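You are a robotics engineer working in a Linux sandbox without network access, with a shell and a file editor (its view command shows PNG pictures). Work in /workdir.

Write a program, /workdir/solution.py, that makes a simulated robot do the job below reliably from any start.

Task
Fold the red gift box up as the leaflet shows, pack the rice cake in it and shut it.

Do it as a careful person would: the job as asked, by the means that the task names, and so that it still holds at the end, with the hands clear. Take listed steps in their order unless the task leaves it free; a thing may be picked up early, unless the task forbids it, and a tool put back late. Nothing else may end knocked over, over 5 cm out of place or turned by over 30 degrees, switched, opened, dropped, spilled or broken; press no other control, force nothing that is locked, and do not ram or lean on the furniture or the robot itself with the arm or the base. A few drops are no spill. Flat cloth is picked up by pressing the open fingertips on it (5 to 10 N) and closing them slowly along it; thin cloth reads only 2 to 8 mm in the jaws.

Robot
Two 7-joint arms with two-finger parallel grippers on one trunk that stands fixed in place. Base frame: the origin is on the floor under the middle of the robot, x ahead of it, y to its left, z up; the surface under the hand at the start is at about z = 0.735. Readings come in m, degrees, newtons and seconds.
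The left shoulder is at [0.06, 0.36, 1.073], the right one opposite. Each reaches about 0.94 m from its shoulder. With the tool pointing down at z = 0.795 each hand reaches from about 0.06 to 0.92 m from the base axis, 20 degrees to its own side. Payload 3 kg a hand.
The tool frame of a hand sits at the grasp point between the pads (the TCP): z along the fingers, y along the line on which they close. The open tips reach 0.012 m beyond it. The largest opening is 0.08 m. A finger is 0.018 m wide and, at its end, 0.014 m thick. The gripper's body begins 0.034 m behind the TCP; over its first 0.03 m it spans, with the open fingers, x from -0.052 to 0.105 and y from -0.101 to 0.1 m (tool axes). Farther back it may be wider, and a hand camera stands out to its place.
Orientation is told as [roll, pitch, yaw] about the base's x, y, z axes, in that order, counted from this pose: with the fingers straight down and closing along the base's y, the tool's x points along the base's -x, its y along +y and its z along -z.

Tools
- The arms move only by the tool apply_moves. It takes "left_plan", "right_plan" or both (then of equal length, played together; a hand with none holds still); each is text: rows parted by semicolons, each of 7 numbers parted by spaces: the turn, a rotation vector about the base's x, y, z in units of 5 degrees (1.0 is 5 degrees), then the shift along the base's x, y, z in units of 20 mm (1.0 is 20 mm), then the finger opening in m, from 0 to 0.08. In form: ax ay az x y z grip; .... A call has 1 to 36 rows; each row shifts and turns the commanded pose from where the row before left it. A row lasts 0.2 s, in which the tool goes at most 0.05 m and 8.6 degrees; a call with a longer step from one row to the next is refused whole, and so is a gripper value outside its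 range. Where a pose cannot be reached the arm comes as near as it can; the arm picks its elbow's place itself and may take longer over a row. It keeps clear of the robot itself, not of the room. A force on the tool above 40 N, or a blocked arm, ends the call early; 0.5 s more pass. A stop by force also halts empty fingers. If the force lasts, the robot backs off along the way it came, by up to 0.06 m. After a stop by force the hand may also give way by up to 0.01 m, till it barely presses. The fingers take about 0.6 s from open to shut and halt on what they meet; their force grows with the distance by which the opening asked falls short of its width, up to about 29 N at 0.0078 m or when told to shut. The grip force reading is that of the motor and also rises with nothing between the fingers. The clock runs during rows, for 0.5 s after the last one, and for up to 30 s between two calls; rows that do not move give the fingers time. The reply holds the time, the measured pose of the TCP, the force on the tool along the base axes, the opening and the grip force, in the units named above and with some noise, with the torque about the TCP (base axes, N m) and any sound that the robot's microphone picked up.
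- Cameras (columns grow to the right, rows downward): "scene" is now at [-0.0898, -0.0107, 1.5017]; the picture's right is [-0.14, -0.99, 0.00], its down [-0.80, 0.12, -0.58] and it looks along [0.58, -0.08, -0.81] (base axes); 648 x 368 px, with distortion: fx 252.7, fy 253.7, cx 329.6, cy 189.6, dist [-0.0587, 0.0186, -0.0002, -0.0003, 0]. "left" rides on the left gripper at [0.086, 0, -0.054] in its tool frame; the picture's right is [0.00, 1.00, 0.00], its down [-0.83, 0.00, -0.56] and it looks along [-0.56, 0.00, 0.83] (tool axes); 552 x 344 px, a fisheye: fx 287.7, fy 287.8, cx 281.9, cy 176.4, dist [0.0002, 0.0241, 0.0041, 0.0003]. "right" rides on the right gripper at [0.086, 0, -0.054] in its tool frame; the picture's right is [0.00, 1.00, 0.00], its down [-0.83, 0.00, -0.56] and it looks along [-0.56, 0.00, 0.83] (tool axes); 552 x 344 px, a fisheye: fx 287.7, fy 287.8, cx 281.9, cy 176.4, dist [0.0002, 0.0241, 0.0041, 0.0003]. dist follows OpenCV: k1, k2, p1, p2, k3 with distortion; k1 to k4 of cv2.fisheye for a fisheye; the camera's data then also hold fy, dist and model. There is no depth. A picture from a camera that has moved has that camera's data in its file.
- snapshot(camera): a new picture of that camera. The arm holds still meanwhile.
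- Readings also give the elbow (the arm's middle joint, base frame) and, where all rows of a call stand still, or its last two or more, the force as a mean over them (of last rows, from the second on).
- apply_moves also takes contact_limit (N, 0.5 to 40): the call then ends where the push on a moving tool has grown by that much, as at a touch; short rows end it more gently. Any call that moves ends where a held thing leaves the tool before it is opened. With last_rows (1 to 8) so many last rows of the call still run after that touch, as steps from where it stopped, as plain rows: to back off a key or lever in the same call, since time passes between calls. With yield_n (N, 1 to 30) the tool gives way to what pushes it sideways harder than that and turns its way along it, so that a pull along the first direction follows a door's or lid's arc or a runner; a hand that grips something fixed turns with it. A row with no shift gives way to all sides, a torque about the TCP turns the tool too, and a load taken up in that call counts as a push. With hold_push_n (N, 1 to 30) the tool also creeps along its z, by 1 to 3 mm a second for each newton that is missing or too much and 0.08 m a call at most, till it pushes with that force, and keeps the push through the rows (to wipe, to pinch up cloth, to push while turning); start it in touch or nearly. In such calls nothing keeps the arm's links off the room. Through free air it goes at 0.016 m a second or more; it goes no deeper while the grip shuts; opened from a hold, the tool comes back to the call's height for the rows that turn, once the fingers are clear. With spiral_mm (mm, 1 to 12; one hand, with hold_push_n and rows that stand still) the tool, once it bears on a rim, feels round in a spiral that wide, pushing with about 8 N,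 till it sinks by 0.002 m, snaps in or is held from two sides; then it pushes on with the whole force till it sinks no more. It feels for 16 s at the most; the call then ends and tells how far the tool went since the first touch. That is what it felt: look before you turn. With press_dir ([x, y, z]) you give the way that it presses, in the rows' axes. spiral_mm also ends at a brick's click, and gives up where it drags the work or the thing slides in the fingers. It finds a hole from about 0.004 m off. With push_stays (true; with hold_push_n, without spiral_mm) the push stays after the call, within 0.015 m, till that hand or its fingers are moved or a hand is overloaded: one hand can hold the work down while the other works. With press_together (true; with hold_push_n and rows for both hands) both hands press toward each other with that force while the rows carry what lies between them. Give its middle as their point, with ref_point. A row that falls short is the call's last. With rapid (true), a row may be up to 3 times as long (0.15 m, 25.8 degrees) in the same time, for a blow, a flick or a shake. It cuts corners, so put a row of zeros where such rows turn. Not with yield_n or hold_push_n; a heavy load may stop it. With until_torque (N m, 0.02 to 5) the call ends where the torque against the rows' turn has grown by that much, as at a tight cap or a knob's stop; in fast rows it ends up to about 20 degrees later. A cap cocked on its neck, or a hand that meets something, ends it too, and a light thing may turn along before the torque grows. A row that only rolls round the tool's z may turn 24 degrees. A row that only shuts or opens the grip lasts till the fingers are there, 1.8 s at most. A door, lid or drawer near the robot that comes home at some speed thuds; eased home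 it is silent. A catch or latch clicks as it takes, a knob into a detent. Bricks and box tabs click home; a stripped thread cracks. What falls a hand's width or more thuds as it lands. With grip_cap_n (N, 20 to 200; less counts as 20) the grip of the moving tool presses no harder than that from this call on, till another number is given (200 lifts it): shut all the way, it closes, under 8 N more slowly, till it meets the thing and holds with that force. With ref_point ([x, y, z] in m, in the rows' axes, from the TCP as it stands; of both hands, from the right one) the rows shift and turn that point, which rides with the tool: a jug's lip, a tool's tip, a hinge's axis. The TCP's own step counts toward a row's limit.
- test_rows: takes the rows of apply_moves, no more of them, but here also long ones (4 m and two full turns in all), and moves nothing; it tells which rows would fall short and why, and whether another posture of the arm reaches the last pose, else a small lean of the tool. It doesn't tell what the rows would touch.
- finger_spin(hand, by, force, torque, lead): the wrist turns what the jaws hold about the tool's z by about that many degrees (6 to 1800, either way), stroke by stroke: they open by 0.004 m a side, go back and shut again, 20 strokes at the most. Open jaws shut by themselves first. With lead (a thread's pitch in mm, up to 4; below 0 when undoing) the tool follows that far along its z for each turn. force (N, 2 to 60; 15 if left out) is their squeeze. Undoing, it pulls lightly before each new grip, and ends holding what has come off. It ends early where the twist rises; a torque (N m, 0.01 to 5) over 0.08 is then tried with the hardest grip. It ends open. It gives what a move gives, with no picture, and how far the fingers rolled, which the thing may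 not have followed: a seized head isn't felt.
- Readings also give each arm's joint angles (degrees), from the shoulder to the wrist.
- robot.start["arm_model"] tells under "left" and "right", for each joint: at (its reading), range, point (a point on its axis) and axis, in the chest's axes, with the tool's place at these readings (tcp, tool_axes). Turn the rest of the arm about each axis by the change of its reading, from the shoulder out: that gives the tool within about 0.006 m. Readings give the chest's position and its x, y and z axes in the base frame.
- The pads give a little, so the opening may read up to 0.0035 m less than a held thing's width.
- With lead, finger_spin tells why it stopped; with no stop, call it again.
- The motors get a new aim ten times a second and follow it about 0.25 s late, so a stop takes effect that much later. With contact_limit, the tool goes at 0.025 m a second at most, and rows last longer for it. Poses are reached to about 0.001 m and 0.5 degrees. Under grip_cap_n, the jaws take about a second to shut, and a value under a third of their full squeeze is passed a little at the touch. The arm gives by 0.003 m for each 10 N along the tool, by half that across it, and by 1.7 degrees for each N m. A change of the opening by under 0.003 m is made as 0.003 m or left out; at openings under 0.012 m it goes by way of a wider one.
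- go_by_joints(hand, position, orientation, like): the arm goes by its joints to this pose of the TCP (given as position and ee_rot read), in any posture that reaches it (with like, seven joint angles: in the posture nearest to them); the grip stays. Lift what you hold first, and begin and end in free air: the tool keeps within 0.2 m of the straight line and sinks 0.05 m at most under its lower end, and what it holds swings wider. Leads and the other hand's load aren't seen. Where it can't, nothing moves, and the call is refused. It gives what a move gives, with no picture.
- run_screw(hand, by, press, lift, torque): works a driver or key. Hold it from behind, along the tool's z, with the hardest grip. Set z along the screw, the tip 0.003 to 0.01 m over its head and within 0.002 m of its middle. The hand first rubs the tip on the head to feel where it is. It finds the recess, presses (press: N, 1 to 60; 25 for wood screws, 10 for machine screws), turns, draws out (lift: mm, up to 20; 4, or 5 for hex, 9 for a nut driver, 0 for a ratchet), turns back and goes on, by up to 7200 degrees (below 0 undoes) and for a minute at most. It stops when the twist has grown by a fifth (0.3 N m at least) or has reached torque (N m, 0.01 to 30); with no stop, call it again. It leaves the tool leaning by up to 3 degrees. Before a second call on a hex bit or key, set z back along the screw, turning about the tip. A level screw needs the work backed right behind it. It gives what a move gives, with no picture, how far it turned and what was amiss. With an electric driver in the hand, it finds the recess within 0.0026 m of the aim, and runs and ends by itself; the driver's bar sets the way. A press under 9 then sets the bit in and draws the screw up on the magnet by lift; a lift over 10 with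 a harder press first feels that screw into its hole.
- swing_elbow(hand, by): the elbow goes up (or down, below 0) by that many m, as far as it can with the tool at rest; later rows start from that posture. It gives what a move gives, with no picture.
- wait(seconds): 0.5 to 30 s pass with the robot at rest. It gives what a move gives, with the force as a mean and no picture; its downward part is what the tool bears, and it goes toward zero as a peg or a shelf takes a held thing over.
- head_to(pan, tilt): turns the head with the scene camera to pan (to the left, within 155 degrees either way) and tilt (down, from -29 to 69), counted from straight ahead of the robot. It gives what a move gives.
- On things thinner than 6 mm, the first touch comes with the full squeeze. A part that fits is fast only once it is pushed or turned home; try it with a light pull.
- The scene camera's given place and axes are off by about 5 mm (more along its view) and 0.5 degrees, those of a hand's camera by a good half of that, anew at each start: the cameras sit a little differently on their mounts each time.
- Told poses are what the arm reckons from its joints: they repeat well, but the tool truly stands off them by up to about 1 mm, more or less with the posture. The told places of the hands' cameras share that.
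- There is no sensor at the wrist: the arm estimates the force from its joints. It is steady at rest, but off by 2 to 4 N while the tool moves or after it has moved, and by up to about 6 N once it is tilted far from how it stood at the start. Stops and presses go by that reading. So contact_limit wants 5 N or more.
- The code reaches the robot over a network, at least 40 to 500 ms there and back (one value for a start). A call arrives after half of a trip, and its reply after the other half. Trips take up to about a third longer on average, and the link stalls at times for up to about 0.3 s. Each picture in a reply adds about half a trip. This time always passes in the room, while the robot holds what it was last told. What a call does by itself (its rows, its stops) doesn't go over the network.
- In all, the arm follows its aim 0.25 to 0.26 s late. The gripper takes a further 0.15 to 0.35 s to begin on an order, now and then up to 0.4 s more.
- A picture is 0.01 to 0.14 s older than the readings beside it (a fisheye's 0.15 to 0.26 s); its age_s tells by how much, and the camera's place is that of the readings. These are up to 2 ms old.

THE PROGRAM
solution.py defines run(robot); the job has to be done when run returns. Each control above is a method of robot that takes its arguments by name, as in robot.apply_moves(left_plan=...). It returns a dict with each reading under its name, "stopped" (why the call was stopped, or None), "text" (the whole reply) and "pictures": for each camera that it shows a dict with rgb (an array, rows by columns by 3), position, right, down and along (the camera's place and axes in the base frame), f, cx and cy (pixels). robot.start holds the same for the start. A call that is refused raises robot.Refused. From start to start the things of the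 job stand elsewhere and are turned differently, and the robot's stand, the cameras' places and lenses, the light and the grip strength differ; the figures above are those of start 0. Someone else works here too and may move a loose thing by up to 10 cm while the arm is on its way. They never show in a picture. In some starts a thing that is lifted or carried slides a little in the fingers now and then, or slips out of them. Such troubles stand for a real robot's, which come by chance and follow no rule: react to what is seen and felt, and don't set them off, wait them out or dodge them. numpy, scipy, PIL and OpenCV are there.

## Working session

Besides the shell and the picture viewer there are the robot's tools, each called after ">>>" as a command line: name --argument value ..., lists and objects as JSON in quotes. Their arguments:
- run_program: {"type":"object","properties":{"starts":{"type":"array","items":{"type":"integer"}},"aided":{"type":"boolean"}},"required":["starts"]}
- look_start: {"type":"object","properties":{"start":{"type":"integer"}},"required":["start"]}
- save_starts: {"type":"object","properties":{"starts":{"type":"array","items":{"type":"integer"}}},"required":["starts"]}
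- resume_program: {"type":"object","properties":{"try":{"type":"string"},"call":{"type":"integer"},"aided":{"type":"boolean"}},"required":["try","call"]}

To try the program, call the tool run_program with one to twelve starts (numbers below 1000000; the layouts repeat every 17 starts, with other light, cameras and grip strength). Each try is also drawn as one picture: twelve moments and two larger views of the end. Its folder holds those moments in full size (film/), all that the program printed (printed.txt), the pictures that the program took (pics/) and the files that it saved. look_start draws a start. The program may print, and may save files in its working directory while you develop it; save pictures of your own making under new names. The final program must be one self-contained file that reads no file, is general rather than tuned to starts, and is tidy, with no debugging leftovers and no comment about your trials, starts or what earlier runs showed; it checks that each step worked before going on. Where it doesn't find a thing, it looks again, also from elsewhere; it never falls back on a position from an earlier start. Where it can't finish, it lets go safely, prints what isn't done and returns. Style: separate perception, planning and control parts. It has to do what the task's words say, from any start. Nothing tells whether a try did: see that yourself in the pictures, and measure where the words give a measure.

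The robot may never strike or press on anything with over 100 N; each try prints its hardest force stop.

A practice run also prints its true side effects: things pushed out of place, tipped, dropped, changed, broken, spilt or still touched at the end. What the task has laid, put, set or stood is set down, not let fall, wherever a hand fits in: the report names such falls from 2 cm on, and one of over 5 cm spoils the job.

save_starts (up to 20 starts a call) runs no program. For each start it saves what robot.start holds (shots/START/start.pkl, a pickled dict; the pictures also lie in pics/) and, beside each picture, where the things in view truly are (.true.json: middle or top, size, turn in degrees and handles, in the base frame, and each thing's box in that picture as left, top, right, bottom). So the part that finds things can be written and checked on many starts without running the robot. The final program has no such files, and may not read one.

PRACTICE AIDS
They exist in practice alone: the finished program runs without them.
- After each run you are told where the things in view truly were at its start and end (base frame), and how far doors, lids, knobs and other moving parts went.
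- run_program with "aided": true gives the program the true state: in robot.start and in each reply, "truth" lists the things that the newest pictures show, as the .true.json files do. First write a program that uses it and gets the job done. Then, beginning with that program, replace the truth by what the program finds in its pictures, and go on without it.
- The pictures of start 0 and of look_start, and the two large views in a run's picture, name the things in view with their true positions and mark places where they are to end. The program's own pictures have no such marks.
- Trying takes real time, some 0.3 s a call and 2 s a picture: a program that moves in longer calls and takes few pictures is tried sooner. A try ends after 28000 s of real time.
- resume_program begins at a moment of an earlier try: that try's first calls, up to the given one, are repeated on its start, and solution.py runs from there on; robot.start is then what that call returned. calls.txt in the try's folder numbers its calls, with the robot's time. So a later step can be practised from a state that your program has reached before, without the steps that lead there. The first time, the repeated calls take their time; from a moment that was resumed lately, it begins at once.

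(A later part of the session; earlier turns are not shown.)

```bash
cd /workdir; cat dev/r13.py; echo ------; cat dev/real.py; echo ------; cat dev/go.py; echo -----; cat dev/build.py; echo -----; cat dev/off.py
```

```text
def BL(t): A=t.angles(); return A['B'],A['B']+A['Lid']
def part1(t):
    t.a.spread_elbows()
    t.do(survey,0); t.do(survey,1); t.do(slide_forward,40); t.loc()
    t.do(ease_back_crease,later=fold_front_wall()); t.do(fold_front_wall); t.loc(); t.do(hold_side_flap); t.do(fold_back_wall); t.loc()
    t.do(take_front_wall,62,70); t.loc()
    t.do(carry,np.clip(470-t.f0.origin[0],-10,float(os.environ.get('U',50)))-t.f0.from_base(t.f.origin)[0],-30,0); t.loc(); t.save('walls')
    A=t.angles(); t.do(fold_ear,1,A['B']+3); t.do(fold_ear,-1,A['F']); t.do(raise_side,224,4); t.loc()
    t.B=B=t.angles()['B']+3; t.do(take_lid,B,B,side=-1,later=[beat(left=lid_grip(88,88,0))]); t.do(let_go_front); t.loc(); t.save('lid')
    t.do(fold_ear,-1,62,side=-1); t.do(fold_ear,1,B+1,side=-1)
    t.do(set_gap,'left',30,side=-1); t.loc(); t.do(retake_lid,B,B,side=-1)
    t.do(raise_side,98,6.5,side=-1); t.save('flaps')
def latch(t,side):
    t.do(seat_side,side=side); t.do(squeeze_side,7,side=side); t.do(press_side,7,10.5,side=side); t.do(squeeze_side,0,20,side=side)
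def part2(t,lid=85):
    t.do(swing_lid,lid-t.B,side=-1); t.loc(); t.save('swung')
    t.do(bar_side,side=-1); t.loc(); t.do(let_go_lid,side=-1)
    t.do(roll_side,True); t.loc(); latch(t,1); t.do(leave_side); t.loc()
    t.do(take_lid,*BL(t),True,side=-1); t.do(lift_bar,side=-1); t.loc(); t.save('half')
    t.do(roll_side,False,side=-1); t.loc(); latch(t,-1); t.loc(); t.save('body')
def cake_frame(t):
    c=t.cake(); yaw=(c['yaw']-t.f.yaw)%180-90
    return Frame(np.array(c['centre'])*1000,t.f.yaw+yaw)
def part3(t,**k):
    t.do(let_go_lid,side=-1); t.do(leave_side,side=-1); t.loc(); t.do(clamp_side); t.loc()
    B,L=BL(t); t.do(fold_wing,B,L+3,side=-1,**k); t.do(push_lid_back,B,each=[4],side=-1,**k)
    t.do(leave_side); t.loc()
    f=t.f; t.f=cake_frame(t); t.do(take_cake,34.2); t.f=f
    t.do(lay_cake,34.2,each=[3,4],**k); t.do(park,side=-1); t.loc(); t.save('cake')
def part4(t,**k):
    B,L=BL(t); t.do(take_lid,B,L,True,later=[beat(left=lid_grip(88,115,0,True))],side=-1,**k); t.loc()
    t.do(set_lid,B,L,[(88,103),(88,85)],side=-1,**k); t.loc(); t.save('up')
    t.do(fold_tuck,*BL(t),**k); t.loc(); t.save('tuck')
    t.do(take_side_wall,**k); t.do(let_go_lid,side=-1); t.loc(); B,L=BL(t)
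    t.do(fold_wing,B,L+3,**k); t.loc(); t.save('wings')
def part5(t,**k):
    t.do(park); t.do(leave_side,side=-1); t.loc(); B,L=BL(t)
    t.do(take_wings,B,L,later=wings_in(B,L,147)+crease_lid(B),**k); t.do(wings_in,B,L,147,**k); t.do(crease_lid,B,each=[1],**k); t.loc(); t.save('in')
def part6(t,**k):
    B,L=BL(t); k=dict(k,side=-1)
    t.do(hold_wall_top,**k); t.do(take_ridge,B,L,later=lower_lid(B)+tuck_in(B),**k); t.save('ridge')
    t.do(lower_lid,B,**k); t.do(tuck_in,B,**k); t.do(press_lid,59,**k); t.do(park); t.do(park,side=-1)
def script(t): part1(t); part2(t); part3(t); part4(t); part5(t); part6(t)
------

# ---- development driver ----
import json
def print(*a): open('out.txt','a').write(' '.join(map(str,a))+'\n')
np.set_printoptions(precision=0,suppress=True,linewidth=200)
LONG={'F':'front wall','B':'back wall','Lid':'lid','T':'tuck flap'}
for n,w in (('l','left'),('r','right')):
    LONG.update({n+'fe':w+' front ear',n+'be':w+' back ear',n+'w':w+' lid wing',n+'o':w+' outer wall',n+'t':w+' wall top',n+'i':w+' inner wall'})
SH={'red gift box '+v:k for k,v in LONG.items()}
class Spy:
    def __init__(s,robot):
        s.robot=robot; s.start=robot.start; s.Refused=robot.Refused; s.n=RESUME['n'] if RESUME else 0; s.things={}; s.notes=[]; s.see(robot.start); s.last=robot.start
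    def see(s,r):
        for t in r.get('truth',[]): s.things[t['name']]=t
    def __getattr__(s,name):
        def call(**k):
            r=getattr(s.robot,name)(**k); s.n+=1; s.see(r); s.last=r; s.notes+=['HOP']*(name in('go_by_joints','swing_elbow'))
            for l in r['text'].split('\n'):
                key=l.split(':')[0]
                if not(key.startswith(('left_','right_','chest','head','time_s','stopped','stops so')) or 'allow a turn' in key): s.notes.append(l[:230])
            open('log.jsonl','a').write(json.dumps({'n':s.n,'call':name,**{k:v for k,v in r.items() if k not in('pictures','arm_model')}},default=lambda a:a.tolist())+'\n')
            return r
        return call
    def frame(s):
        b=s.things['red gift box']; return Frame((b['centre'][0]*1000,b['centre'][1]*1000,744),b['yaw']+90)
    was={}
    def remember(s,A): s.was={k:(v if abs(v-s.was.get(k,0))>1.5 else s.was.get(k,0)) for k,v in A.items()}; return ''
    def line(s,f):
        g=s.frame(); A={SH[k]:t['now'] for k,t in s.things.items() if k in SH}
        return 'd%s y%.0f t%d | %s'%(f.from_base(g.origin)[:2],g.yaw-f.yaw,s.things['red gift box']['tilt'],' '.join('%s=%.0f'%(k,A[k]) for k in LONG if abs(A.get(k,0)-s.was.get(k,0))>1.5 or k in 'FB' and A.get(k,0)>5))+s.remember(A)
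class T:
    def __init__(s,robot):
        s.r=Spy(robot); s.a=Arms(s.r)
        if RESUME:
            s.f=Frame(*RESUME['f']); s.f0=Frame(*RESUME['f0']); s.a.aim={h:Pose(np.array(p),np.array(R),g) for h,(p,R,g) in RESUME['aim'].items()}
        else: s.f0=s.f=s.r.frame()
    def now(s,f): return s.a.aimed(f)
    def angles(s): return {SH[k]:t['now'] for k,t in s.r.things.items() if k in SH}
    def cake(s): return s.r.things['rice cake']
    def loc(s): s.f=s.r.frame(); s.keep()
    def keep(s):
        open('state.jsonl','a').write(json.dumps({'n':s.r.n,'f':[s.f.origin,s.f.yaw],'f0':[s.f0.origin,s.f0.yaw],'aim':s.a.aim},default=lambda a:a.tolist())+'\n')
    def save(s,n): pass
    def sheet(s,*a): pass
    def snap(s,*cams):
        for c in cams or ('scene','left','right'): s.r.snapshot(camera=c)
        s.keep()
    def do(s,plan,*args,side=1,film=None,views=None,each=False,**kw):
        f=s.f.mirrored(side); beats=plan(s.now(f),*args) if 'now' in plan.__code__.co_varnames[:1] else plan(*args)
        cuts=list(range(len(beats)+1)) if each is True else [0,*(each or []),len(beats)]
        for i,j in zip(cuts,cuts[1:]):
            err=''; s.r.notes=[]
            try: s.a.play(f,beats[i:j],**{**kw,'later':beats[j:]+list(kw.get('later',[]))})
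            except Trouble as e: err=' TROUBLE '+str(e)[:200]
            R=s.a.reply
            print('%d %s.%d t=%.0f %s | %s %s%s'%(s.r.n,plan.__name__,j-1,R['time_s'],s.r.line(s.f),' '.join('%s%s g%.0f'%(h[0],np.array(R[h+'_force'])@s.f.axes,R[h+'_finger_gap']*1000) for h in HANDS),' '.join(s.r.notes),err)); s.keep()
            if err and 'held thing' not in err: s.snap(); raise SystemExit
def run(robot):
    try: script(T(robot))
    except SystemExit: pass
------
exec(open('/workdir/dev/off.py').read())
exec(open(sys.argv[1]).read())
for s in sys.argv[2:]:
    t=T(int(s),verbose=len(sys.argv)==3); script(t)
    if not t.verbose: print(s,' '.join('%s=%.0f'%kv for kv in angles(t.a.reply).items()),{k:v for k,v in t.flags.items() if v})
-----
"""build.py exp.py [run call]: solution.py = src + driver + experiment"""
import sys,os,json
s=''.join(open('/workdir/src/'+f).read() for f in sorted(os.listdir('/workdir/src')) if f.endswith('.py'))
if len(sys.argv)>1:
    R=None
    if len(sys.argv)>2: R=[r for r in map(json.loads,open(sys.argv[2]+'/state.jsonl')) if r['n']==int(sys.argv[3])][-1]
    s+='\nRESUME=%r\n'%R+open('/workdir/dev/real.py').read()+open(sys.argv[1]).read()
compile(s,'s','exec'); open('/workdir/solution.py','w').write(s)
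-----
import sys,time,pickle,os; sys.path.insert(0,'/workdir/dev')
from model import Model,LONG
import numpy as np
np.set_printoptions(precision=0,suppress=True,linewidth=200)
for f in sorted(os.listdir('/workdir/src')):
    if f.endswith('.py'): exec(compile(open('/workdir/src/'+f).read(),f,'exec'))
SH={'red gift box '+v:k for k,v in LONG.items()}
def truth_frame(reply):
    b=[t for t in reply['truth'] if t['name']=='red gift box'][0]
    return Frame((b['centre'][0]*1000,b['centre'][1]*1000,744),b['yaw']+90)
def angles(reply): return {SH[t['name']]:t['now'] for t in reply['truth'] if t['name'] in SH}
class T:
    def __init__(s,start,verbose=True,**kw):
        s.r=Model(start,**kw); s.a=Arms(s.r); s.f0=s.f=truth_frame(s.a.reply); s.pics=[]; s.verbose=verbose; s.start=start; s.flags={}; s.tot={}; s.errs=''
        def wrap(am):
            def w(**k):
                r=am(**k)
                for k,v in s.r.log.items(): s.acc[k]=(min if k[0]=='!' and 'reach' not in k else max)(s.acc.get(k,v),v)
                return r
            return w
        s.r.apply_moves=wrap(s.r.apply_moves); s.r.go_by_joints=wrap(s.r.go_by_joints); s.r.swing_elbow=wrap(s.r.swing_elbow); s.acc={}
    def now(s,f): return s.a.aimed(f)
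    def angles(s): return angles(s.a.reply)
    def cake(s): return [t for t in s.a.reply['truth'] if t['name']=='rice cake'][0]
    def loc(s): s.f=truth_frame(s.a.reply)
    def do(s,plan,*args,side=1,film=None,views=((90,8),(35,35)),each=False,**kw):
        f=s.f.mirrored(side); beats=plan(s.now(f),*args) if 'now' in plan.__code__.co_varnames[:1] else plan(*args)
        cuts=list(range(len(beats)+1)) if each is True else [0,*(each or []),len(beats)]
        for i,j in zip(cuts,cuts[1:]):
            bs=beats[i:j]
            was=s.acc; A0=angles(s.a.reply); s.acc={}; s.r.film=bool(film); s.r.frames=[]; err=''
            try: s.a.play(f,bs,**{**kw,'later':beats[j:]+list(kw.get('later',[]))})
            except Trouble as e: err=' TROUBLE '+str(e)
            g=truth_frame(s.a.reply); A=angles(s.a.reply); s.errs+=' STOP'*bool(err); s.tot={k:max(s.tot.get(k,0),s.acc.get(k,0)) for k in {*s.tot,*s.acc}}
            s.flags[plan.__name__+str(side)]=' '.join('%s=%.0f'%kv for kv in sorted(s.acc.items()) if kv[0][0] in '!H')+err
            if s.verbose: print('%s%s t=%.0f d%s y%.1f t%d | %s | %s%s'%(plan.__name__,'.%d'%i if each else '',s.a.reply['time_s'],s.f.from_base(g.origin)[:2],g.yaw-s.f.yaw,s.a.reply['truth'][0]['tilt'],' '.join('%s=%.0f'%kv for kv in A.items() if abs(kv[1]-A0[kv[0]])>1.5),' '.join('%s=%.0f'%kv for kv in sorted(s.acc.items()) if kv[0][0] in '!H' or kv[1]>0.5 and (re.search('[LR](tip|sha|bod|bla|cam|sta|l7)|cake',kv[0]) or kv[1]>6) and not(kv[0] in was and abs(was[kv[0]]-kv[1])<5 and kv[1]>1)),err))
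            if film and s.r.frames:
                F=s.r.frames
                for k in (np.linspace(0,len(F)-1,film+1)[1:] if isinstance(film,int) else [min(k,len(F)-1) for k in film]):
                    im=np.vstack([s.r.view(F[int(k)],*v,W=330,H=260,scale=750) for v in views]); cv2.putText(im,'%s %d'%(plan.__name__[:12],k),(2,12),0,0.45,(0,0,0)); s.pics.append(im)
    def sheet(s,n=5,name='a'):
        P=s.pics+[s.pics[0]*0]*(-len(s.pics)%n); cv2.imwrite('/workdir/dev/%s.png'%name,np.vstack([np.hstack(P[i:i+n]) for i in range(0,len(P),n)])); s.pics=[]
    def save(s,n): pickle.dump((s.r.state(),s.a.aim,s.a.reply,s.f.origin,s.f.yaw),open('/tmp/st_%s_%d.pkl'%(n,s.start),'wb'))
    def load(s,n):
        st,s.a.aim,s.a.reply,o,y=pickle.load(open('/tmp/st_%s_%d.pkl'%(n,s.start),'rb')); s.r.restore(st); s.f=Frame(o,y)
    def snap(s,*c): pass
    def mu(s,m):
        for i,n in enumerate(s.r.gn):
            if n[1:4] in('tip','pad','sha'): s.r.m.geom_friction[i,0]=m
    def sweep(s,state,fn,keys,errs=((0,0),(3,0),(-3,0),(0,3),(0,-3)),mus=(0.6,1.5),watch=''):
        out=[]
        for m in mus:
            line=[]
            for e in errs:
                s.load(state); s.mu(m); f0=s.f; s.f=s.f.moved(*e); v=s.verbose; s.verbose=False; s.tot={}; s.errs=''; fn(); s.verbose=v
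                g=truth_frame(s.a.reply); A=angles(s.a.reply)
                big=max([(v,k) for k,v in s.tot.items() if k[0]!='!' and re.search(watch,k)] or [(0,'')])
                line.append('%s d%s t%d %s=%.0f%s'%(','.join('%.0f'%A[k] for k in keys.split()),f0.from_base(g.origin)[:2],s.a.reply['truth'][0]['tilt'],big[1],big[0],s.errs))
            print('  mu',m,' | '.join(line))
import re
```

```bash
cd /workdir; cat dev/data.py; echo -----; cat dev/v1.py; echo ------; cat dev/v3.py; echo ------; wc -l dev/model.py; cat dev/model.py
```

```text
"""looks(run) -> list of (n, {camera: picture}, truth Box)"""
import json,glob
def picture(f):
    p=json.load(open(f[:-4]+'.json')); p['rgb']=cv2.imread(f)[...,::-1]; p['file']=f; return p
def truth_box(th):
    b=th['red gift box']; return Box(Frame((b['centre'][0]*1000,b['centre'][1]*1000,744),b['yaw']+90),{c:th.get('red gift box '+c,{'now':0})['now'] for c in CREASES})
def looks(run):
    files=sorted(f for f in glob.glob(run+'/pics/*.png') if '/000_' not in f); th={}; out=[]; prev=None; k=0
    for r in map(json.loads,open(run+'/log.jsonl')):
        for t in r.get('truth',[]): th[t['name']]=t
        if r['call']=='snapshot' and k<len(files):
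            f=files[k]; k+=1
            if prev!='snapshot': out.append([r['n'],{},None,None])
            out[-1][1][f[:-4].split('_')[-1]]=picture(f); out[-1][2]=truth_box(th); out[-1][3]=dict(th)
        prev=r['call']
    return out
def overlay(view,box,k=1,reach=2.5):
    im=cv2.resize(np.ascontiguousarray(view.picture['rgb'][...,::-1]),None,fx=k,fy=k,interpolation=cv2.INTER_CUBIC); im=cv2.convertScaleAbs(im,alpha=1.3); s=Shape(box); F=s.faces(view.place)
    for p in view.project(F[~s.hidden(view.place,F,RIM.owner)]): cv2.circle(im,tuple(np.int32((p+.5)*k)),0 if k<2 else 1,(255,255,0),-1)
    c,P,A,o,n=view.edges(s,reach)
    for p,e in zip(view.project(P+A*o[:,None]),o/n): cv2.circle(im,tuple(np.int32((p+.5)*k)),1,(0,255,0) if abs(e)<1.5 else (255,0,255),-1)
    return im
def sheet(ims,cols,name='a'):
    H=max(i.shape[0] for i in ims);W=max(i.shape[1] for i in ims); ims=[cv2.copyMakeBorder(i,0,H-i.shape[0],0,W-i.shape[1],0) for i in ims]; ims+=[ims[0]*0]*(-len(ims)%cols)
    cv2.imwrite('/workdir/dev/%s.png'%name,np.vstack([np.hstack(ims[i:i+cols]) for i in range(0,len(ims),cols)]))
def err(box,true): return np.r_[true.frame.from_base(box.frame.origin)[:2],box.frame.yaw-true.frame.yaw]
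-----
exec(open('/workdir/dev/off.py').read()); exec(open('/workdir/dev/data.py').read()); np.set_printoptions(precision=1)
for s in range(17):
    D=pickle.load(open('shots/%d/start.pkl'%s,'rb')); th={}
    for c in ('scene','left','right'):
        for t in json.load(open('shots/%d/pics/000_%s.true.json'%(s,c)))['things']: th[t['name']]=t
    t0=time.time(); V=[View(p,np.zeros(6)) for p in D['pictures'].values()]; b=find_blank(V); t1=time.time(); b2,n=fit_box(b,V); print(s,err(b,truth_box(th)),err(b2,truth_box(th)),n,'%.2f %.2f'%(t1-t0,time.time()-t1))
for run in sorted(glob.glob('runs/035_*')):
    L=looks(run); M={c:np.zeros(6) for c in ('scene','left','right')}; V=[View(p,M[c]) for l in L[:2] for c,p in l[1].items()]
    b=find_blank(V); b,n=fit_box(b,V,mounts=list(M.values()),reaches=(12,8,5,3,2.5,2.5)); print(run,err(b,L[0][2]),n,*[m*[1,1,1,57,57,57] for m in M.values()],np.array(list(b.angles.values())))
sheet([overlay(v,b,1.5) for v in V[1:]],2)
------
exec(open('/workdir/dev/off.py').read()); exec(open('/workdir/dev/data.py').read()); np.set_printoptions(precision=1)
rng=np.random.default_rng(0); S={v:k for k,v in LONG.items()}; ims=[]
for run in sys.argv[1:]:
    L=looks(run); M={c:np.zeros(6) for c in ('scene','left','right')}; V=[View(p,M[c]) for l in L[:2] for c,p in l[1].items()]
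    b=find_blank(V); b,n=fit_box(b,V,mounts=list(M.values()),reaches=(12,8,5,3,2.5,2.5)); print(run,err(b,L[0][2]),n,*[m*[1,1,1,57,57,57] for m in M.values()])
    name={}
    for l in open(run+'/out.txt'): name[int(l.split()[0])]=l.split()[1]
    for n,P,true,th in L[2:]:
        V=[View(p,M[c]) for c,p in P.items()]; loose=[c for c in CREASES if abs(true.angles[c])>8 and 'top' not in c and abs(true.angles[c]-90)>3]
        g=Box(true.frame.moved(*rng.normal(0,3,2),yaw=rng.normal(0,1)),{c:a+rng.normal(0,4)*(c in loose) for c,a in true.angles.items()})
        t0=time.time(); b,k=fit_box(g,V,loose); t1=time.time(); r,w=overlap(b,V)
        print('%3d %-18s %-3s'%(n,name.get(n-1,''),''.join(c[0] for c in P)),err(b,true),k,'%.3f'%(w/(r+w+1)),'%.2fs'%(t1-t0),' '.join('%s%+.0f'%(S[c],b.angles[c]-true.angles[c]) for c in CREASES if abs(b.angles[c]-true.angles[c])>2.5))
        ims+=[overlay(v,b) for v in V]
        for v,i in zip(V,ims[-len(V):]): cv2.putText(i,'%d'%n,(2,14),0,.5,(0,255,255))
pickle.dump(ims,open('/tmp/ims.pkl','wb'))
------
248 dev/model.py
"""Rough offline model (own measurements) of the blank and two floating hands, with the robot's call interface."""
import numpy as np, mujoco, pickle, json, cv2, copy
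from scipy.spatial.transform import Rotation as Rot
from scipy.spatial import ConvexHull
import sys; sys.path.insert(0,'/workdir/dev')
from kin import Arm
R0=np.diag([-1.,1,-1])
def V(a): return ' '.join('%.6f'%v for v in np.ravel(a))
def prism(poly,z0,z1): return [(x,y,z) for x,y in poly for z in (z0,z1)]
def rectp(u0,u1,v0,v1): return [(u0,v0),(u1,v0),(u1,v1),(u0,v1)]
def panels():
    P={'floor':(None,None,None,rectp(-46.5,46.5,-98.3,98.3),0)}
    P['F']=('floor',(-46.5,0),(0,1),rectp(-105,-46.5,-95,95),190)
    P['B']=('floor',(46.5,0),(0,-1),rectp(46.5,105.3,-95,95),190)
    P['Lid']=('B',(105.3,0),(0,-1),rectp(105.3,195.1,-87,87),174)
    t=[(195.1,82),(225,82),(234,80),(241,75),(245.5,67),(247,59)]
    P['T']=('Lid',(195.1,0),(0,-1),t+[(u,-v) for u,v in t],164)
    for n,s in (('l',1),('r',-1)):
        ear=[(49.5,95),(49.5,132),(52.5,135),(86.5,135),(102.8,111),(102.8,95)]
        P[n+'fe']=('F',(-76,95*s),(s,0),[(-u,v*s) for u,v in ear],55)
        P[n+'be']=('B',(76,95*s),(s,0),[(u,v*s) for u,v in ear],55)
        P[n+'w']=('Lid',(150,87*s),(s,0),[(u,v*s) for u,v in [(108,87),(110,99),(116,110),(125,120),(136,128),(148,134),(170,134),(187,87)]],79)
        P[n+'o']=('floor',(0,98.3*s),(s,0),[(u,v*s) for u,v in [(-46,98.3),(46,98.3),(47.3,157.4),(-47.3,157.4)]],93)
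        P[n+'t']=(n+'o',(0,157.4*s),(s,0),rectp(-45.5,45.5,157.4*s,164.2*s),86)
        P[n+'i']=(n+'t',(0,164.2*s),(s,0),[(u,v*s) for u,v in [(-43,164.2),(43,164.2),(40.5,221.5),(-40.5,221.5)]],86)
    return P
LONG={'F':'front wall','B':'back wall','Lid':'lid','T':'tuck flap'}
for n,w in (('l','left'),('r','right')):
    LONG.update({n+'fe':w+' front ear',n+'be':w+' back ear',n+'w':w+' lid wing',n+'o':w+' outer wall',n+'t':w+' wall top',n+'i':w+' inner wall'})
def cyl(r,z0,z1,n=12): return [(r*np.cos(a),r*np.sin(a),z) for a in np.arange(n)*2*np.pi/n for z in (z0,z1)]
def boxv(x,y,z): return [(a,b,c) for a in x for b in y for c in z]
HAND={'body':boxv((-17,17),(-97,97),(-34,))+boxv((-20,20),(-101,101),(-39,))+boxv((-21,21),(-97,97),(-95,))+cyl(32,-93,-107),
      'black':boxv((-52,-28),(-17,17),(-48,-88)),
      'cam':[(96+a*0.83-c*0.56*0,b,-60+c) for a,b,c in boxv((-12,12),(-11,11),(-13,15))],
      'stalk':boxv((25,),(-4.5,4.5),(-86,-95))+boxv((88,),(-4.5,4.5),(-60,-69)),
      'l7':cyl(44,-107,-250)}
def finger(s):
    tip=[(x,y*s,z) for x,z in [(-9,-6),(9,-6),(-9,8.5),(9,8.5),(-8,11),(8,11),(-5.5,12.2),(5.5,12.2)] for y in (1.2,14 if z<9 else 13)]
    sh=boxv((-9,9),(7*s,14*s),(-3.5,))+boxv((-10.5,10.5),(11*s,24.5*s),(-21,))+boxv((-10.5,10.5),(11*s,25.5*s),(-34,))
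    return {'tip':tip,'shank':sh,'pad':boxv((-8.5,8.5),(0,6*s),(-6,11.6))}
class Refused(Exception): pass
class Model:
    Refused=Refused
    def __init__(s,start=0,mu=0.45,my=1.5,seed=0,noise=0.0,arms=True,imp="0.95 0.99",heavy=3,ref=0.005,muf=float(__import__('os').environ.get('MUF',1.0))):
        s.rng=np.random.default_rng(seed); s.noise=noise; s.use_arms=arms
        D=pickle.load(open('/workdir/shots/%d/start.pkl'%start,'rb')); th={}
        for c in ('scene','left','right'):
            for t in json.load(open('/workdir/shots/%d/pics/000_%s.true.json'%(start,c)))['things']: th[t['name']]=t
        b=th['red gift box']; s.O=np.array([*b['centre'][:2],0.744]); s.yaw=b['yaw']+90; ck=th['rice cake']
        s.P=P=panels(); s.mesh={}
        def mesh(n,v): s.mesh[n]=np.array(v,float)/1000; return n
        def body(n):
            par,piv,ax,poly,w=P[n]; o=np.array(piv if piv else (0,0),float); po=np.array(P[par][1] if par and P[par][1] else (0,0),float)
            mesh(n,prism(np.array(poly)-o,-1.4,1.4))
            if par: x='<body gravcomp="GC" name="%s" pos="%s 0"><joint name="%s" axis="%s 0" range="-140 140" armature="2e-6" damping="%g" frictionloss="%g"/>'%(n,V((o-po)/1000),n,V(ax),w*2e-5,w*my*1e-3*0.06)
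            else: x='<body gravcomp="GC" name="floor" pos="%s" euler="0 0 %g"><freejoint/>'%(V(s.O+[0,0,0.0014]),s.yaw)
            x+='<geom name="%s" type="mesh" mesh="%s" density="DENS" contype="1" conaffinity="7" friction="MUC 0.003 0.0001"/>'%(n,n)
            return x+''.join(body(k) for k in P if P[k][0]==n)+'</body>'
        X=body('floor'); act=''; eq=''
        for h in ('left','right'):
            c=h[0].upper()
            X+='<body name="%s" gravcomp="1"><inertial pos="0 0 0" mass="2" diaginertia=".02 .02 .02"/>'%h
            for i,a in enumerate(np.eye(3)):
                X+='<joint name="%s%d" type="slide" axis="%s" damping="130"/>'%(c,i,V(a)); act+='<position joint="%s%d" kp="3000"/>'%(c,i)
            for i,a in enumerate(np.eye(3)[::-1]):
                X+='<joint name="%s%d" axis="%s" damping="1.6"/>'%(c,i+3,V(a)); act+='<position joint="%s%d" kp="34"/>'%(c,i+3)
            X+='<body name="%stool" quat="0 0 1 0" gravcomp="1">'%c
            for k,v in HAND.items(): X+='<geom name="%s" type="mesh" mesh="%s" mass="0.001" contype="2" conaffinity="4"/>'%(c+k,mesh(c+k,v))
            for sg,nm in ((1,'+'),(-1,'-')):
                X+='<body name="%sf%s" gravcomp="1"><joint name="%sf%s" type="slide" axis="0 %d 0" range="0 0.04" damping="40" armature="0.2"/>'%(c,nm,c,nm,sg)
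                for k,v in finger(sg).items(): X+='<geom name="%s" type="mesh" mesh="%s" mass="0.01" contype="2" conaffinity="4" condim="4" friction="%g 0.003 0.0001"/>'%(c+k+nm,mesh(c+k+nm,v),muf)
                X+='</body>'
            X+='</body></body>'; act+='<position joint="%sf+" kp="15000" forcerange="-64 64"/>'%c; eq+='<joint joint1="%sf+" joint2="%sf-" solref="0.004 1" solimp="0.99 0.999 0.001"/>'%(c,c)
        st={'board':boxv((-125,495),(-275,275),(-9,0)),'table':boxv((-165,560),(-700,600),(-40,-9)),'leaf':boxv((267,271),(-210,210),(0,))+boxv((458,462),(-210,210),(265,))}
        X+='<body name="env" pos="%s" euler="0 0 %g">'%(V(s.O),s.yaw)+''.join('<geom name="%s" type="mesh" mesh="%s" contype="5" conaffinity="0" priority="1"/>'%(k,mesh(k,v)) for k,v in st.items())+'</body>'
        cake=[(x,23*k*np.cos(a),20.5*k*np.sin(a)) for x,k in ((-71,.55),(-62,1),(62,1),(71,.55)) for a in (np.arange(12)+.5)*np.pi/6]
        X+='<body name="cake" pos="%s" euler="0 0 %g"><freejoint/><geom name="cake" type="mesh" mesh="%s" mass="0.28" contype="1" conaffinity="1"/><geom name="core" type="mesh" mesh="%s" mass="0.001" contype="4" conaffinity="0"/></body>'%(V(np.array(ck['centre'])+[0,0,.002]),ck['yaw'],mesh('cake',cake),mesh('core',boxv((-70,70),(-18.5,18.5),(-9,9))+boxv((-70,70),(-8,8),(-19,19))))
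        xml='<mujoco><option timestep="0.002" integrator="implicitfast" cone="elliptic" impratio="10"/><default><geom friction="%g 0.003 0.0001" solref="0.004 1" solimp="%s 0.001"/><joint solreflimit="0.004 1" solreffriction="0.004 1" solimpfriction="0.99 0.999 0.001"/></default><asset>%s</asset><worldbody>%s</worldbody><equality>%s</equality><actuator>%s</actuator></mujoco>'%(mu,imp,''.join('<mesh name="%s" vertex="%s"/>'%(k,V(v)) for k,v in s.mesh.items()),X,eq,act)
        xml=xml.replace('MUC',__import__('os').environ.get('MUC','0.6')).replace('GC',str(1-1/heavy)).replace('DENS',str(165*heavy)).replace('0.0001" solref="0.004 1"','0.0001" solref="%g 1"'%ref)
        import re
        for k,v in s.mesh.items():
            if k in('floor','F','B','Lid','lo','ro','lt','rt','board','table') or 'pad' in k:
                xml=xml.replace('type="mesh" mesh="%s"'%k,'type="box" pos="%s" size="%s"'%(V((v.max(0)+v.min(0))/2),V(np.ptp(v,axis=0)/2)))
        s.m=m=mujoco.MjModel.from_xml_string(xml); s.d=d=mujoco.MjData(m)
        s.names=[k for k in P if k!='floor']; s.jid=np.array([m.joint(k).id for k in s.names]); s.qa=m.jnt_qposadr[s.jid]
        s.My=np.array([P[k][4] for k in s.names])*my*1e-3; s.mx=np.zeros(len(s.names)); s.mn=s.mx.copy(); s.creep=s.mx.copy(); s.latched=set()
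        s.cmd={}; s.gap={}; s.arm={}; s.q={}; s.off={}; s.aim={}
        for i,h in enumerate(('left','right')):
            s.cmd[h]=(np.array(D[h+'_position']),Rot.from_euler('xyz',D[h+'_ee_rot'],degrees=True).as_matrix()); s.gap[h]=0.08; s.off[h]=np.zeros(3)
            c=s.coords(h,*s.cmd[h],np.zeros(6)); a=m.jnt_qposadr[m.joint(h[0].upper()+'0').id]; d.qpos[a:a+6]=c; d.qpos[a+6:a+8]=0.04
            d.ctrl[7*i:7*i+7]=[*c,0.04]; s.arm[h]=Arm(h); s.q[h]=np.radians(D[h+'_joint angles'])
        s.gn=[m.geom(i).name for i in range(m.ngeom)]; s.log={}; s.frames=[]; s.heard=[]; s.notes=[]
        s.tris={k:(v,ConvexHull(v).simplices) for k,v in s.mesh.items()}
        s.advance(0.5); s.start=s.reply(None); s.start['arm_model']=D['arm_model']; s.start['chest position']=D['chest position']; s.start['chest axes']=D['chest axes']
    def coords(s,h,p,R,prev):
        e=Rot.from_matrix(R).as_euler('ZYX'); e[0]+=np.round((prev[3]-e[0])/2/np.pi)*2*np.pi
        return np.r_[p+s.off[h],e]
    def creases(s,dt):
        th=np.degrees(s.d.qpos[s.qa]); s.mx=np.maximum(s.mx,np.abs(th)); r=s.creep
        r=np.where(th>11,np.maximum(r,np.minimum(0.55*(th-11),71)),r); r=np.where(th<-11,np.minimum(r,0.55*(th+11)),r)
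        r=np.where(r>0,np.minimum(r,th+21),np.maximum(r,np.minimum(th-21,0))); s.creep=r; rest=r.copy()
        d0=np.maximum(11,0.5*(0.45*s.mx+6)); dl=np.abs(th-r)+1e-3
        k=s.My*np.tanh(dl/d0)/np.radians(dl)
        for n in 'lr':
            ix=[s.names.index(n+c) for c in 'oti']
            if n not in s.latched and abs(th[ix[0]]-90)<10 and th[ix[1]]+th[ix[2]]>177: s.latched.add(n); s.heard.append('click')
            if n in s.latched: rest[ix]=90; k[ix]=3
        for w in 'FB':
            j=s.m.joint(w); s.m.dof_frictionloss[j.dofadr[0]]=(0.017+0.02*len(s.latched)); a=th[s.names.index(w)]
            if s.latched and a>70: rest[s.names.index(w)]=87; k[s.names.index(w)]=1.5*len(s.latched)
            lock=any(th[s.names.index(n+'o')]>85 and th[s.names.index(n+'t')]>70 for n in 'lr')
            s.m.jnt_range[j.id,0]=np.radians(78 if lock and a>75.5 else -140)
        s.m.qpos_spring[s.qa]=np.radians(rest); s.m.jnt_stiffness[s.jid]=k
    def force(s,h):
        i=0 if h=='left' else 7; a=s.m.jnt_qposadr[s.m.joint(h[0].upper()+'0').id]; v=s.m.jnt_dofadr[s.m.joint(h[0].upper()+'0').id]
        return s.d.qfrc_constraint[v:v+3].copy()
    def advance(s,t,path=None,limit=None):
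        d=s.d; f6=np.zeros(6); n=int(round(t/0.02)); f0={h:s.force(h) for h in s.cmd}
        for j in range(n):
            if path:
                for i,h in enumerate(('left','right')):
                    if h in path:
                        a,b,g=path[h]; d.ctrl[7*i:7*i+6]=a+(b-a)*(j+1)/n; s.gap[h]=g
            for i,h in enumerate(('left','right')):
                g=s.gap[h]/2 if s.gap[h]>0 else -0.005; d.ctrl[7*i+6]+=np.clip(g-d.ctrl[7*i+6],-0.0013,0.0013)
            s.creases(0.02); mujoco.mj_step(s.m,d,10)
            tot={}
            for k in range(d.ncon):
                a,b=sorted((s.gn[d.contact.geom1[k]].replace('pad','tip'),s.gn[d.contact.geom2[k]].replace('pad','tip')))
                if 'board' in (a,b) and (a in s.P or b in s.P or 'cake' in (a,b)) or (a,b)==('cake','table'): continue
                mujoco.mj_contactForce(s.m,d,k,f6); tot[a+'/'+b]=tot.get(a+'/'+b,0)+f6[0]
            for k,v in tot.items(): s.log[k]=max(s.log.get(k,0),v)
            for h in s.cmd:
                f=s.force(h)
                if path and np.linalg.norm(f)>40 and np.linalg.norm(f0[h])<=40: return 'force on the tool passed its limit (%s hand)'%h
                if path and limit and h in path and np.linalg.norm(f-f0[h])>limit: return 'contact (%s hand)'%h
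    def pose(s,h):
        b=s.d.body(h); return b.xpos-s.off[h],b.xmat.reshape(3,3).copy()
    def capsules(s,h):
        p,R,P,A=s.arm[h].fk(s.q[h]); w=P[4]; top=p-R[:,2]*0.207
        return [(P[0],P[2],.07),(P[2],P[3],.07),(P[3],P[3]+(w-P[3])*.45,.065),(P[3]+(w-P[3])*.45+A[5]*.05,w+A[5]*.07,.045),(w-A[5]*.0,w+A[5]*.08,.052),(w,top,.052),(top-R[:,2]*.01,p-R[:,2]*.14,.046)]
    def track(s):
        for h in s.cmd:
            if not s.use_arms: continue
            a=s.arm[h]; p,R=s.cmd[h]; q=s.q[h]
            q,e=a.ik(p,R@R0,q,30); s.q[h]=q
            if e>1e-3: s.log['!reach'+h[0]]=max(s.log.get('!reach'+h[0],0),e*1000)
            mg=np.degrees(np.minimum(q-a.rng[:,0],a.rng[:,1]-q))
            if mg.min()<3: s.log['!q%d%s'%(mg.argmin()+1,h[0])]=1
        G=[[s.m.geom(c+k).id for k in ['body','black','cam','l7','shank+','shank-']] for c in 'LR']
        if np.linalg.norm(s.cmd['left'][0]-s.cmd['right'][0])<0.45:
            dist,i,j=min((mujoco.mj_geomDistance(s.m,s.d,i,j,0.03,None),i,j) for i in G[0] for j in G[1])
            if dist<0.012 and dist!=0: k='!'+s.gn[i]+'/'+s.gn[j]; s.log[k]=min(s.log.get(k,99),dist*1000)
        if s.use_arms:
            t=np.linspace(0,1,7)[:,None]; S=[]
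            for h in s.cmd:
                C=s.capsules(h); S.append((np.vstack([a+(b-a)*t for a,b,r in C]),np.repeat([r for a,b,r in C],7)))
            dist=(np.linalg.norm(S[0][0][:,None]-S[1][0][None],axis=2)-S[0][1][:,None]-S[1][1][None]).min()
            if dist<0.015: s.log['!arms']=min(s.log.get('!arms',99),dist*1000)
            B=Rot.from_euler('z',s.yaw,degrees=True).as_matrix()
            for h,(pts,r) in zip('lr',S):
                L=(pts-s.O)@B; e=np.clip((L[:,0]-.267)*.585+L[:,2]*.811,0,.327)
                dd=np.sqrt((L[:,0]-.267-e*.585)**2+(L[:,2]-e*.811)**2+np.clip(np.abs(L[:,1])-.21,0,None)**2)-r
                if dd.min()<0.012: s.log['!leaf'+h]=min(s.log.get('!leaf'+h,99),dd.min()*1000)
    def apply_moves(s,left_plan=None,right_plan=None,contact_limit=None,**kw):
        s.log={}; s.heard=[]; rows={h:[np.array(r.split(),float) for r in p.split(';')] for h,p in (('left',left_plan),('right',right_plan)) if p}
        n=len(next(iter(rows.values()))); assert n<=36 and all(len(r)==n for r in rows.values()); stop=None; k3=3 if kw.get('rapid') else 1
        for h in rows:
            for r in rows[h]:
                if np.linalg.norm(r[:3])*5>8.6*k3 or np.linalg.norm(r[3:6])*20>50*k3 or not 0<=r[6]<=0.08: raise Refused('step too long %s'%r)
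        for k in range(n):
            path={}; T=0.2
            for h in rows:
                r=rows[h][k]; i=0 if h=='left' else 7; p,R=s.cmd[h]
                s.cmd[h]=(p+r[3:6]*.02,Rot.from_rotvec(r[:3]*5,degrees=True).as_matrix()@R)
                if s.noise: w=min(1,np.linalg.norm(r[3:6])*20/60); s.off[h]=s.off[h]*np.sqrt(1-w)+np.sqrt(w)*s.rng.normal(0,s.noise/1000,3)
                path[h]=(s.d.ctrl[i:i+6].copy(),s.coords(h,*s.cmd[h],s.d.ctrl[i:i+6]),r[6])
                if contact_limit: T=max(T,np.linalg.norm(r[3:6])*.02/.025)
            if all(np.abs(rows[h][k][:6]).max()<1e-6 for h in rows): T=max([T]+[abs(rows[h][k][6]-s.gap[h])/.13+.1 for h in rows])
            stop=s.advance(T,path,contact_limit)
            if stop:
                stop='stopped in row %d: %s'%(k+1,stop)
                for h in rows:
                    i=0 if h=='left' else 7; s.cmd[h]=s.pose(h); s.d.ctrl[i:i+6]=s.coords(h,*s.cmd[h],s.d.ctrl[i:i+6])
                break
            s.track()
            if s.film: s.frames.append(s.shapes())
        s.advance(0.3); s.d.time+=0.5
        return s.reply(stop)
    film=False
    def go_by_joints(s,hand,position,orientation,like):
        s.log={}; a=s.arm[hand]; q0=s.q[hand]; i=0 if hand=='left' else 7
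        q1,e=a.ik(np.array(position),Rot.from_euler('xyz',orientation,degrees=True).as_matrix()@R0,np.radians(like))
        if e>1e-3: raise Refused('no posture')
        for w in np.linspace(0,1,13)[1:]:
            q=q0+w*(q1-q0); p,R,_,_=a.fk(q); s.cmd[hand]=(p,R@R0); s.q[hand]=q
            s.advance(0.2,{hand:(s.d.ctrl[i:i+6].copy(),s.coords(hand,*s.cmd[hand],s.d.ctrl[i:i+6]),s.gap[hand])}); s.track()
        s.advance(0.3); s.d.time+=0.6; s.log['HOP'+hand[0]]=1
        return s.reply(None)
    def swing_elbow(s,hand,by):
        s.log={}; a=s.arm[hand]; q=s.q[hand]; p,R=s.cmd[hand]; z0=a.fk(q)[2][3,2]
        for _ in range(300):
            pp,RR,P,A=a.fk(q); J=np.vstack([np.cross(A,pp-P).T,A.T]); n=np.linalg.svd(J)[2][-1]; dz=(np.cross(A[:3],P[3]-P[:3])[:,2]*n[:3]).sum(); need=z0+by-P[3,2]
            if abs(need)<1e-3: break
            q=a.ik(p,R@R0,q+n*np.clip(need/dz,-.03,.03))[0]
        s.q[hand]=q; s.track(); s.advance(0.1); s.d.time+=1.4; s.log['HS'+hand[0]]=1
        return s.reply(None)
    def wait(s,seconds): s.log={}; s.advance(seconds); return s.reply(None)
    def snapshot(s,camera): s.log={}; s.d.time+=0.1; r=s.reply(None); r['pictures']={camera:{'rgb':np.zeros((4,4,3),np.uint8)}}; return r
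    def head_to(s,**k): s.d.time+=1; return s.reply(None)
    def reply(s,stop):
        r={'stopped':stop,'time_s':s.d.time,'pictures':{}}
        for i,h in enumerate(('left','right')):
            p,R=s.pose(h); a=s.m.jnt_qposadr[s.m.joint(h[0].upper()+'f+').id]
            r.update({h+'_position':p.tolist(),h+'_ee_rot':Rot.from_matrix(R).as_euler('xyz',degrees=True).tolist(),h+'_force':s.force(h).tolist(),h+'_finger_gap':float(s.d.qpos[a:a+2].sum()),h+'_grip_force':abs(s.d.actuator_force[7*i+6])/2,h+'_joint angles':np.degrees(s.q[h]).tolist()})
        T=[]
        for b,n,o in (('floor','red gift box',-90),('cake','rice cake',0)):
            M=s.d.body(b).xmat.reshape(3,3); T.append({'name':n,'centre':s.d.body(b).xpos.tolist(),'yaw':np.degrees(np.arctan2(M[1,0],M[0,0]))+o,'tilt':round(np.degrees(np.arccos(min(1,M[2,2]))))})
        r['truth']=T+[{'name':'red gift box '+LONG[k],'now':np.degrees(s.d.qpos[a])} for k,a in zip(s.names,s.qa)]
        r['text']='model: '+' '.join('%s=%.0f'%kv for kv in sorted(s.log.items()) if kv[1]>0.3 or kv[0][0]=='!')+(' heard: a click' if s.heard else '')
        return r
    def shapes(s):
        out=[]
        for k,(v,tr) in s.tris.items():
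            b=s.d.body(s.m.geom(k).bodyid[0]); out.append((k,v@b.xmat.reshape(3,3).T+b.xpos,tr))
        return out
    def view(s,shapes,az,el,c=(0,0,.06),W=420,H=330,scale=800):
        a,e=np.radians([az+s.yaw,el]); f=np.array([np.cos(a)*np.cos(e),np.sin(a)*np.cos(e),-np.sin(e)]); r=np.array([np.sin(a),-np.cos(a),0]); dn=np.cross(f,r)
        C=s.d.body('floor').xpos+Rot.from_euler('z',s.yaw,degrees=True).apply(c); im=np.full((H,W,3),235,np.uint8); zb=np.full((H,W),9.,np.float32); idb=np.zeros((H,W),np.int16)
        for gi,(k,v,tr) in enumerate(shapes):
            col=(60,60,220) if k in s.P else (60,170,60) if k=='cake' else (140,190,220) if k=='board' else (90,110,150) if k=='table' else (240,240,240) if k=='leaf' else (70,70,70) if k[1:4] in('pad','tip','bla','cam','sta') else (240,200,170) if k[0]=='L' else (170,230,240)
            if k[1:] in('fe','be','w','i') or k=='T': col=(110,120,250)
            q=(v-C)@np.array([r,dn,f]).T; px=q[:,:2]*scale+[W/2,H/2]
            for t in tr:
                n=np.cross(q[t[1]]-q[t[0]],q[t[2]]-q[t[0]]); n/=np.linalg.norm(n)+1e-15
                if n@(q[t[0]]-q.mean(0))<0: n=-n
                if n[2]>-0.01: continue
                x0,y0=np.clip(np.floor(px[t].min(0)).astype(int),0,[W,H]); x1,y1=np.clip(np.ceil(px[t].max(0)).astype(int)+1,0,[W,H])
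                if x1<=x0 or y1<=y0: continue
                mk=np.zeros((y1-y0,x1-x0),np.uint8); cv2.fillConvexPoly(mk,np.round((px[t]-[x0,y0])*16).astype(np.int32),1,shift=4)
                z=q[t[0],2]-(n[0]*(np.arange(x0,x1)[None]-px[t[0],0])+n[1]*(np.arange(y0,y1)[:,None]-px[t[0],1]))/scale/n[2]; z=np.clip(z,q[t,2].min(),q[t,2].max())
                mk=(mk>0)&(z<zb[y0:y1,x0:x1]); zb[y0:y1,x0:x1][mk]=z[mk]; idb[y0:y1,x0:x1][mk]=gi+1
                im[y0:y1,x0:x1][mk]=np.array(col)*(0.55+0.45*abs(n@[.3,.6,.74]))
        im[1:,1:][(idb[1:,1:]!=idb[:-1,1:])|(idb[1:,1:]!=idb[1:,:-1])]=30
        return im
    def state(s): return copy.deepcopy({k:getattr(s,k) for k in('d','mx','mn','creep','latched','cmd','gap','q','off')})
    def restore(s,st):
        for k,v in copy.deepcopy(st).items(): setattr(s,k,v)
```

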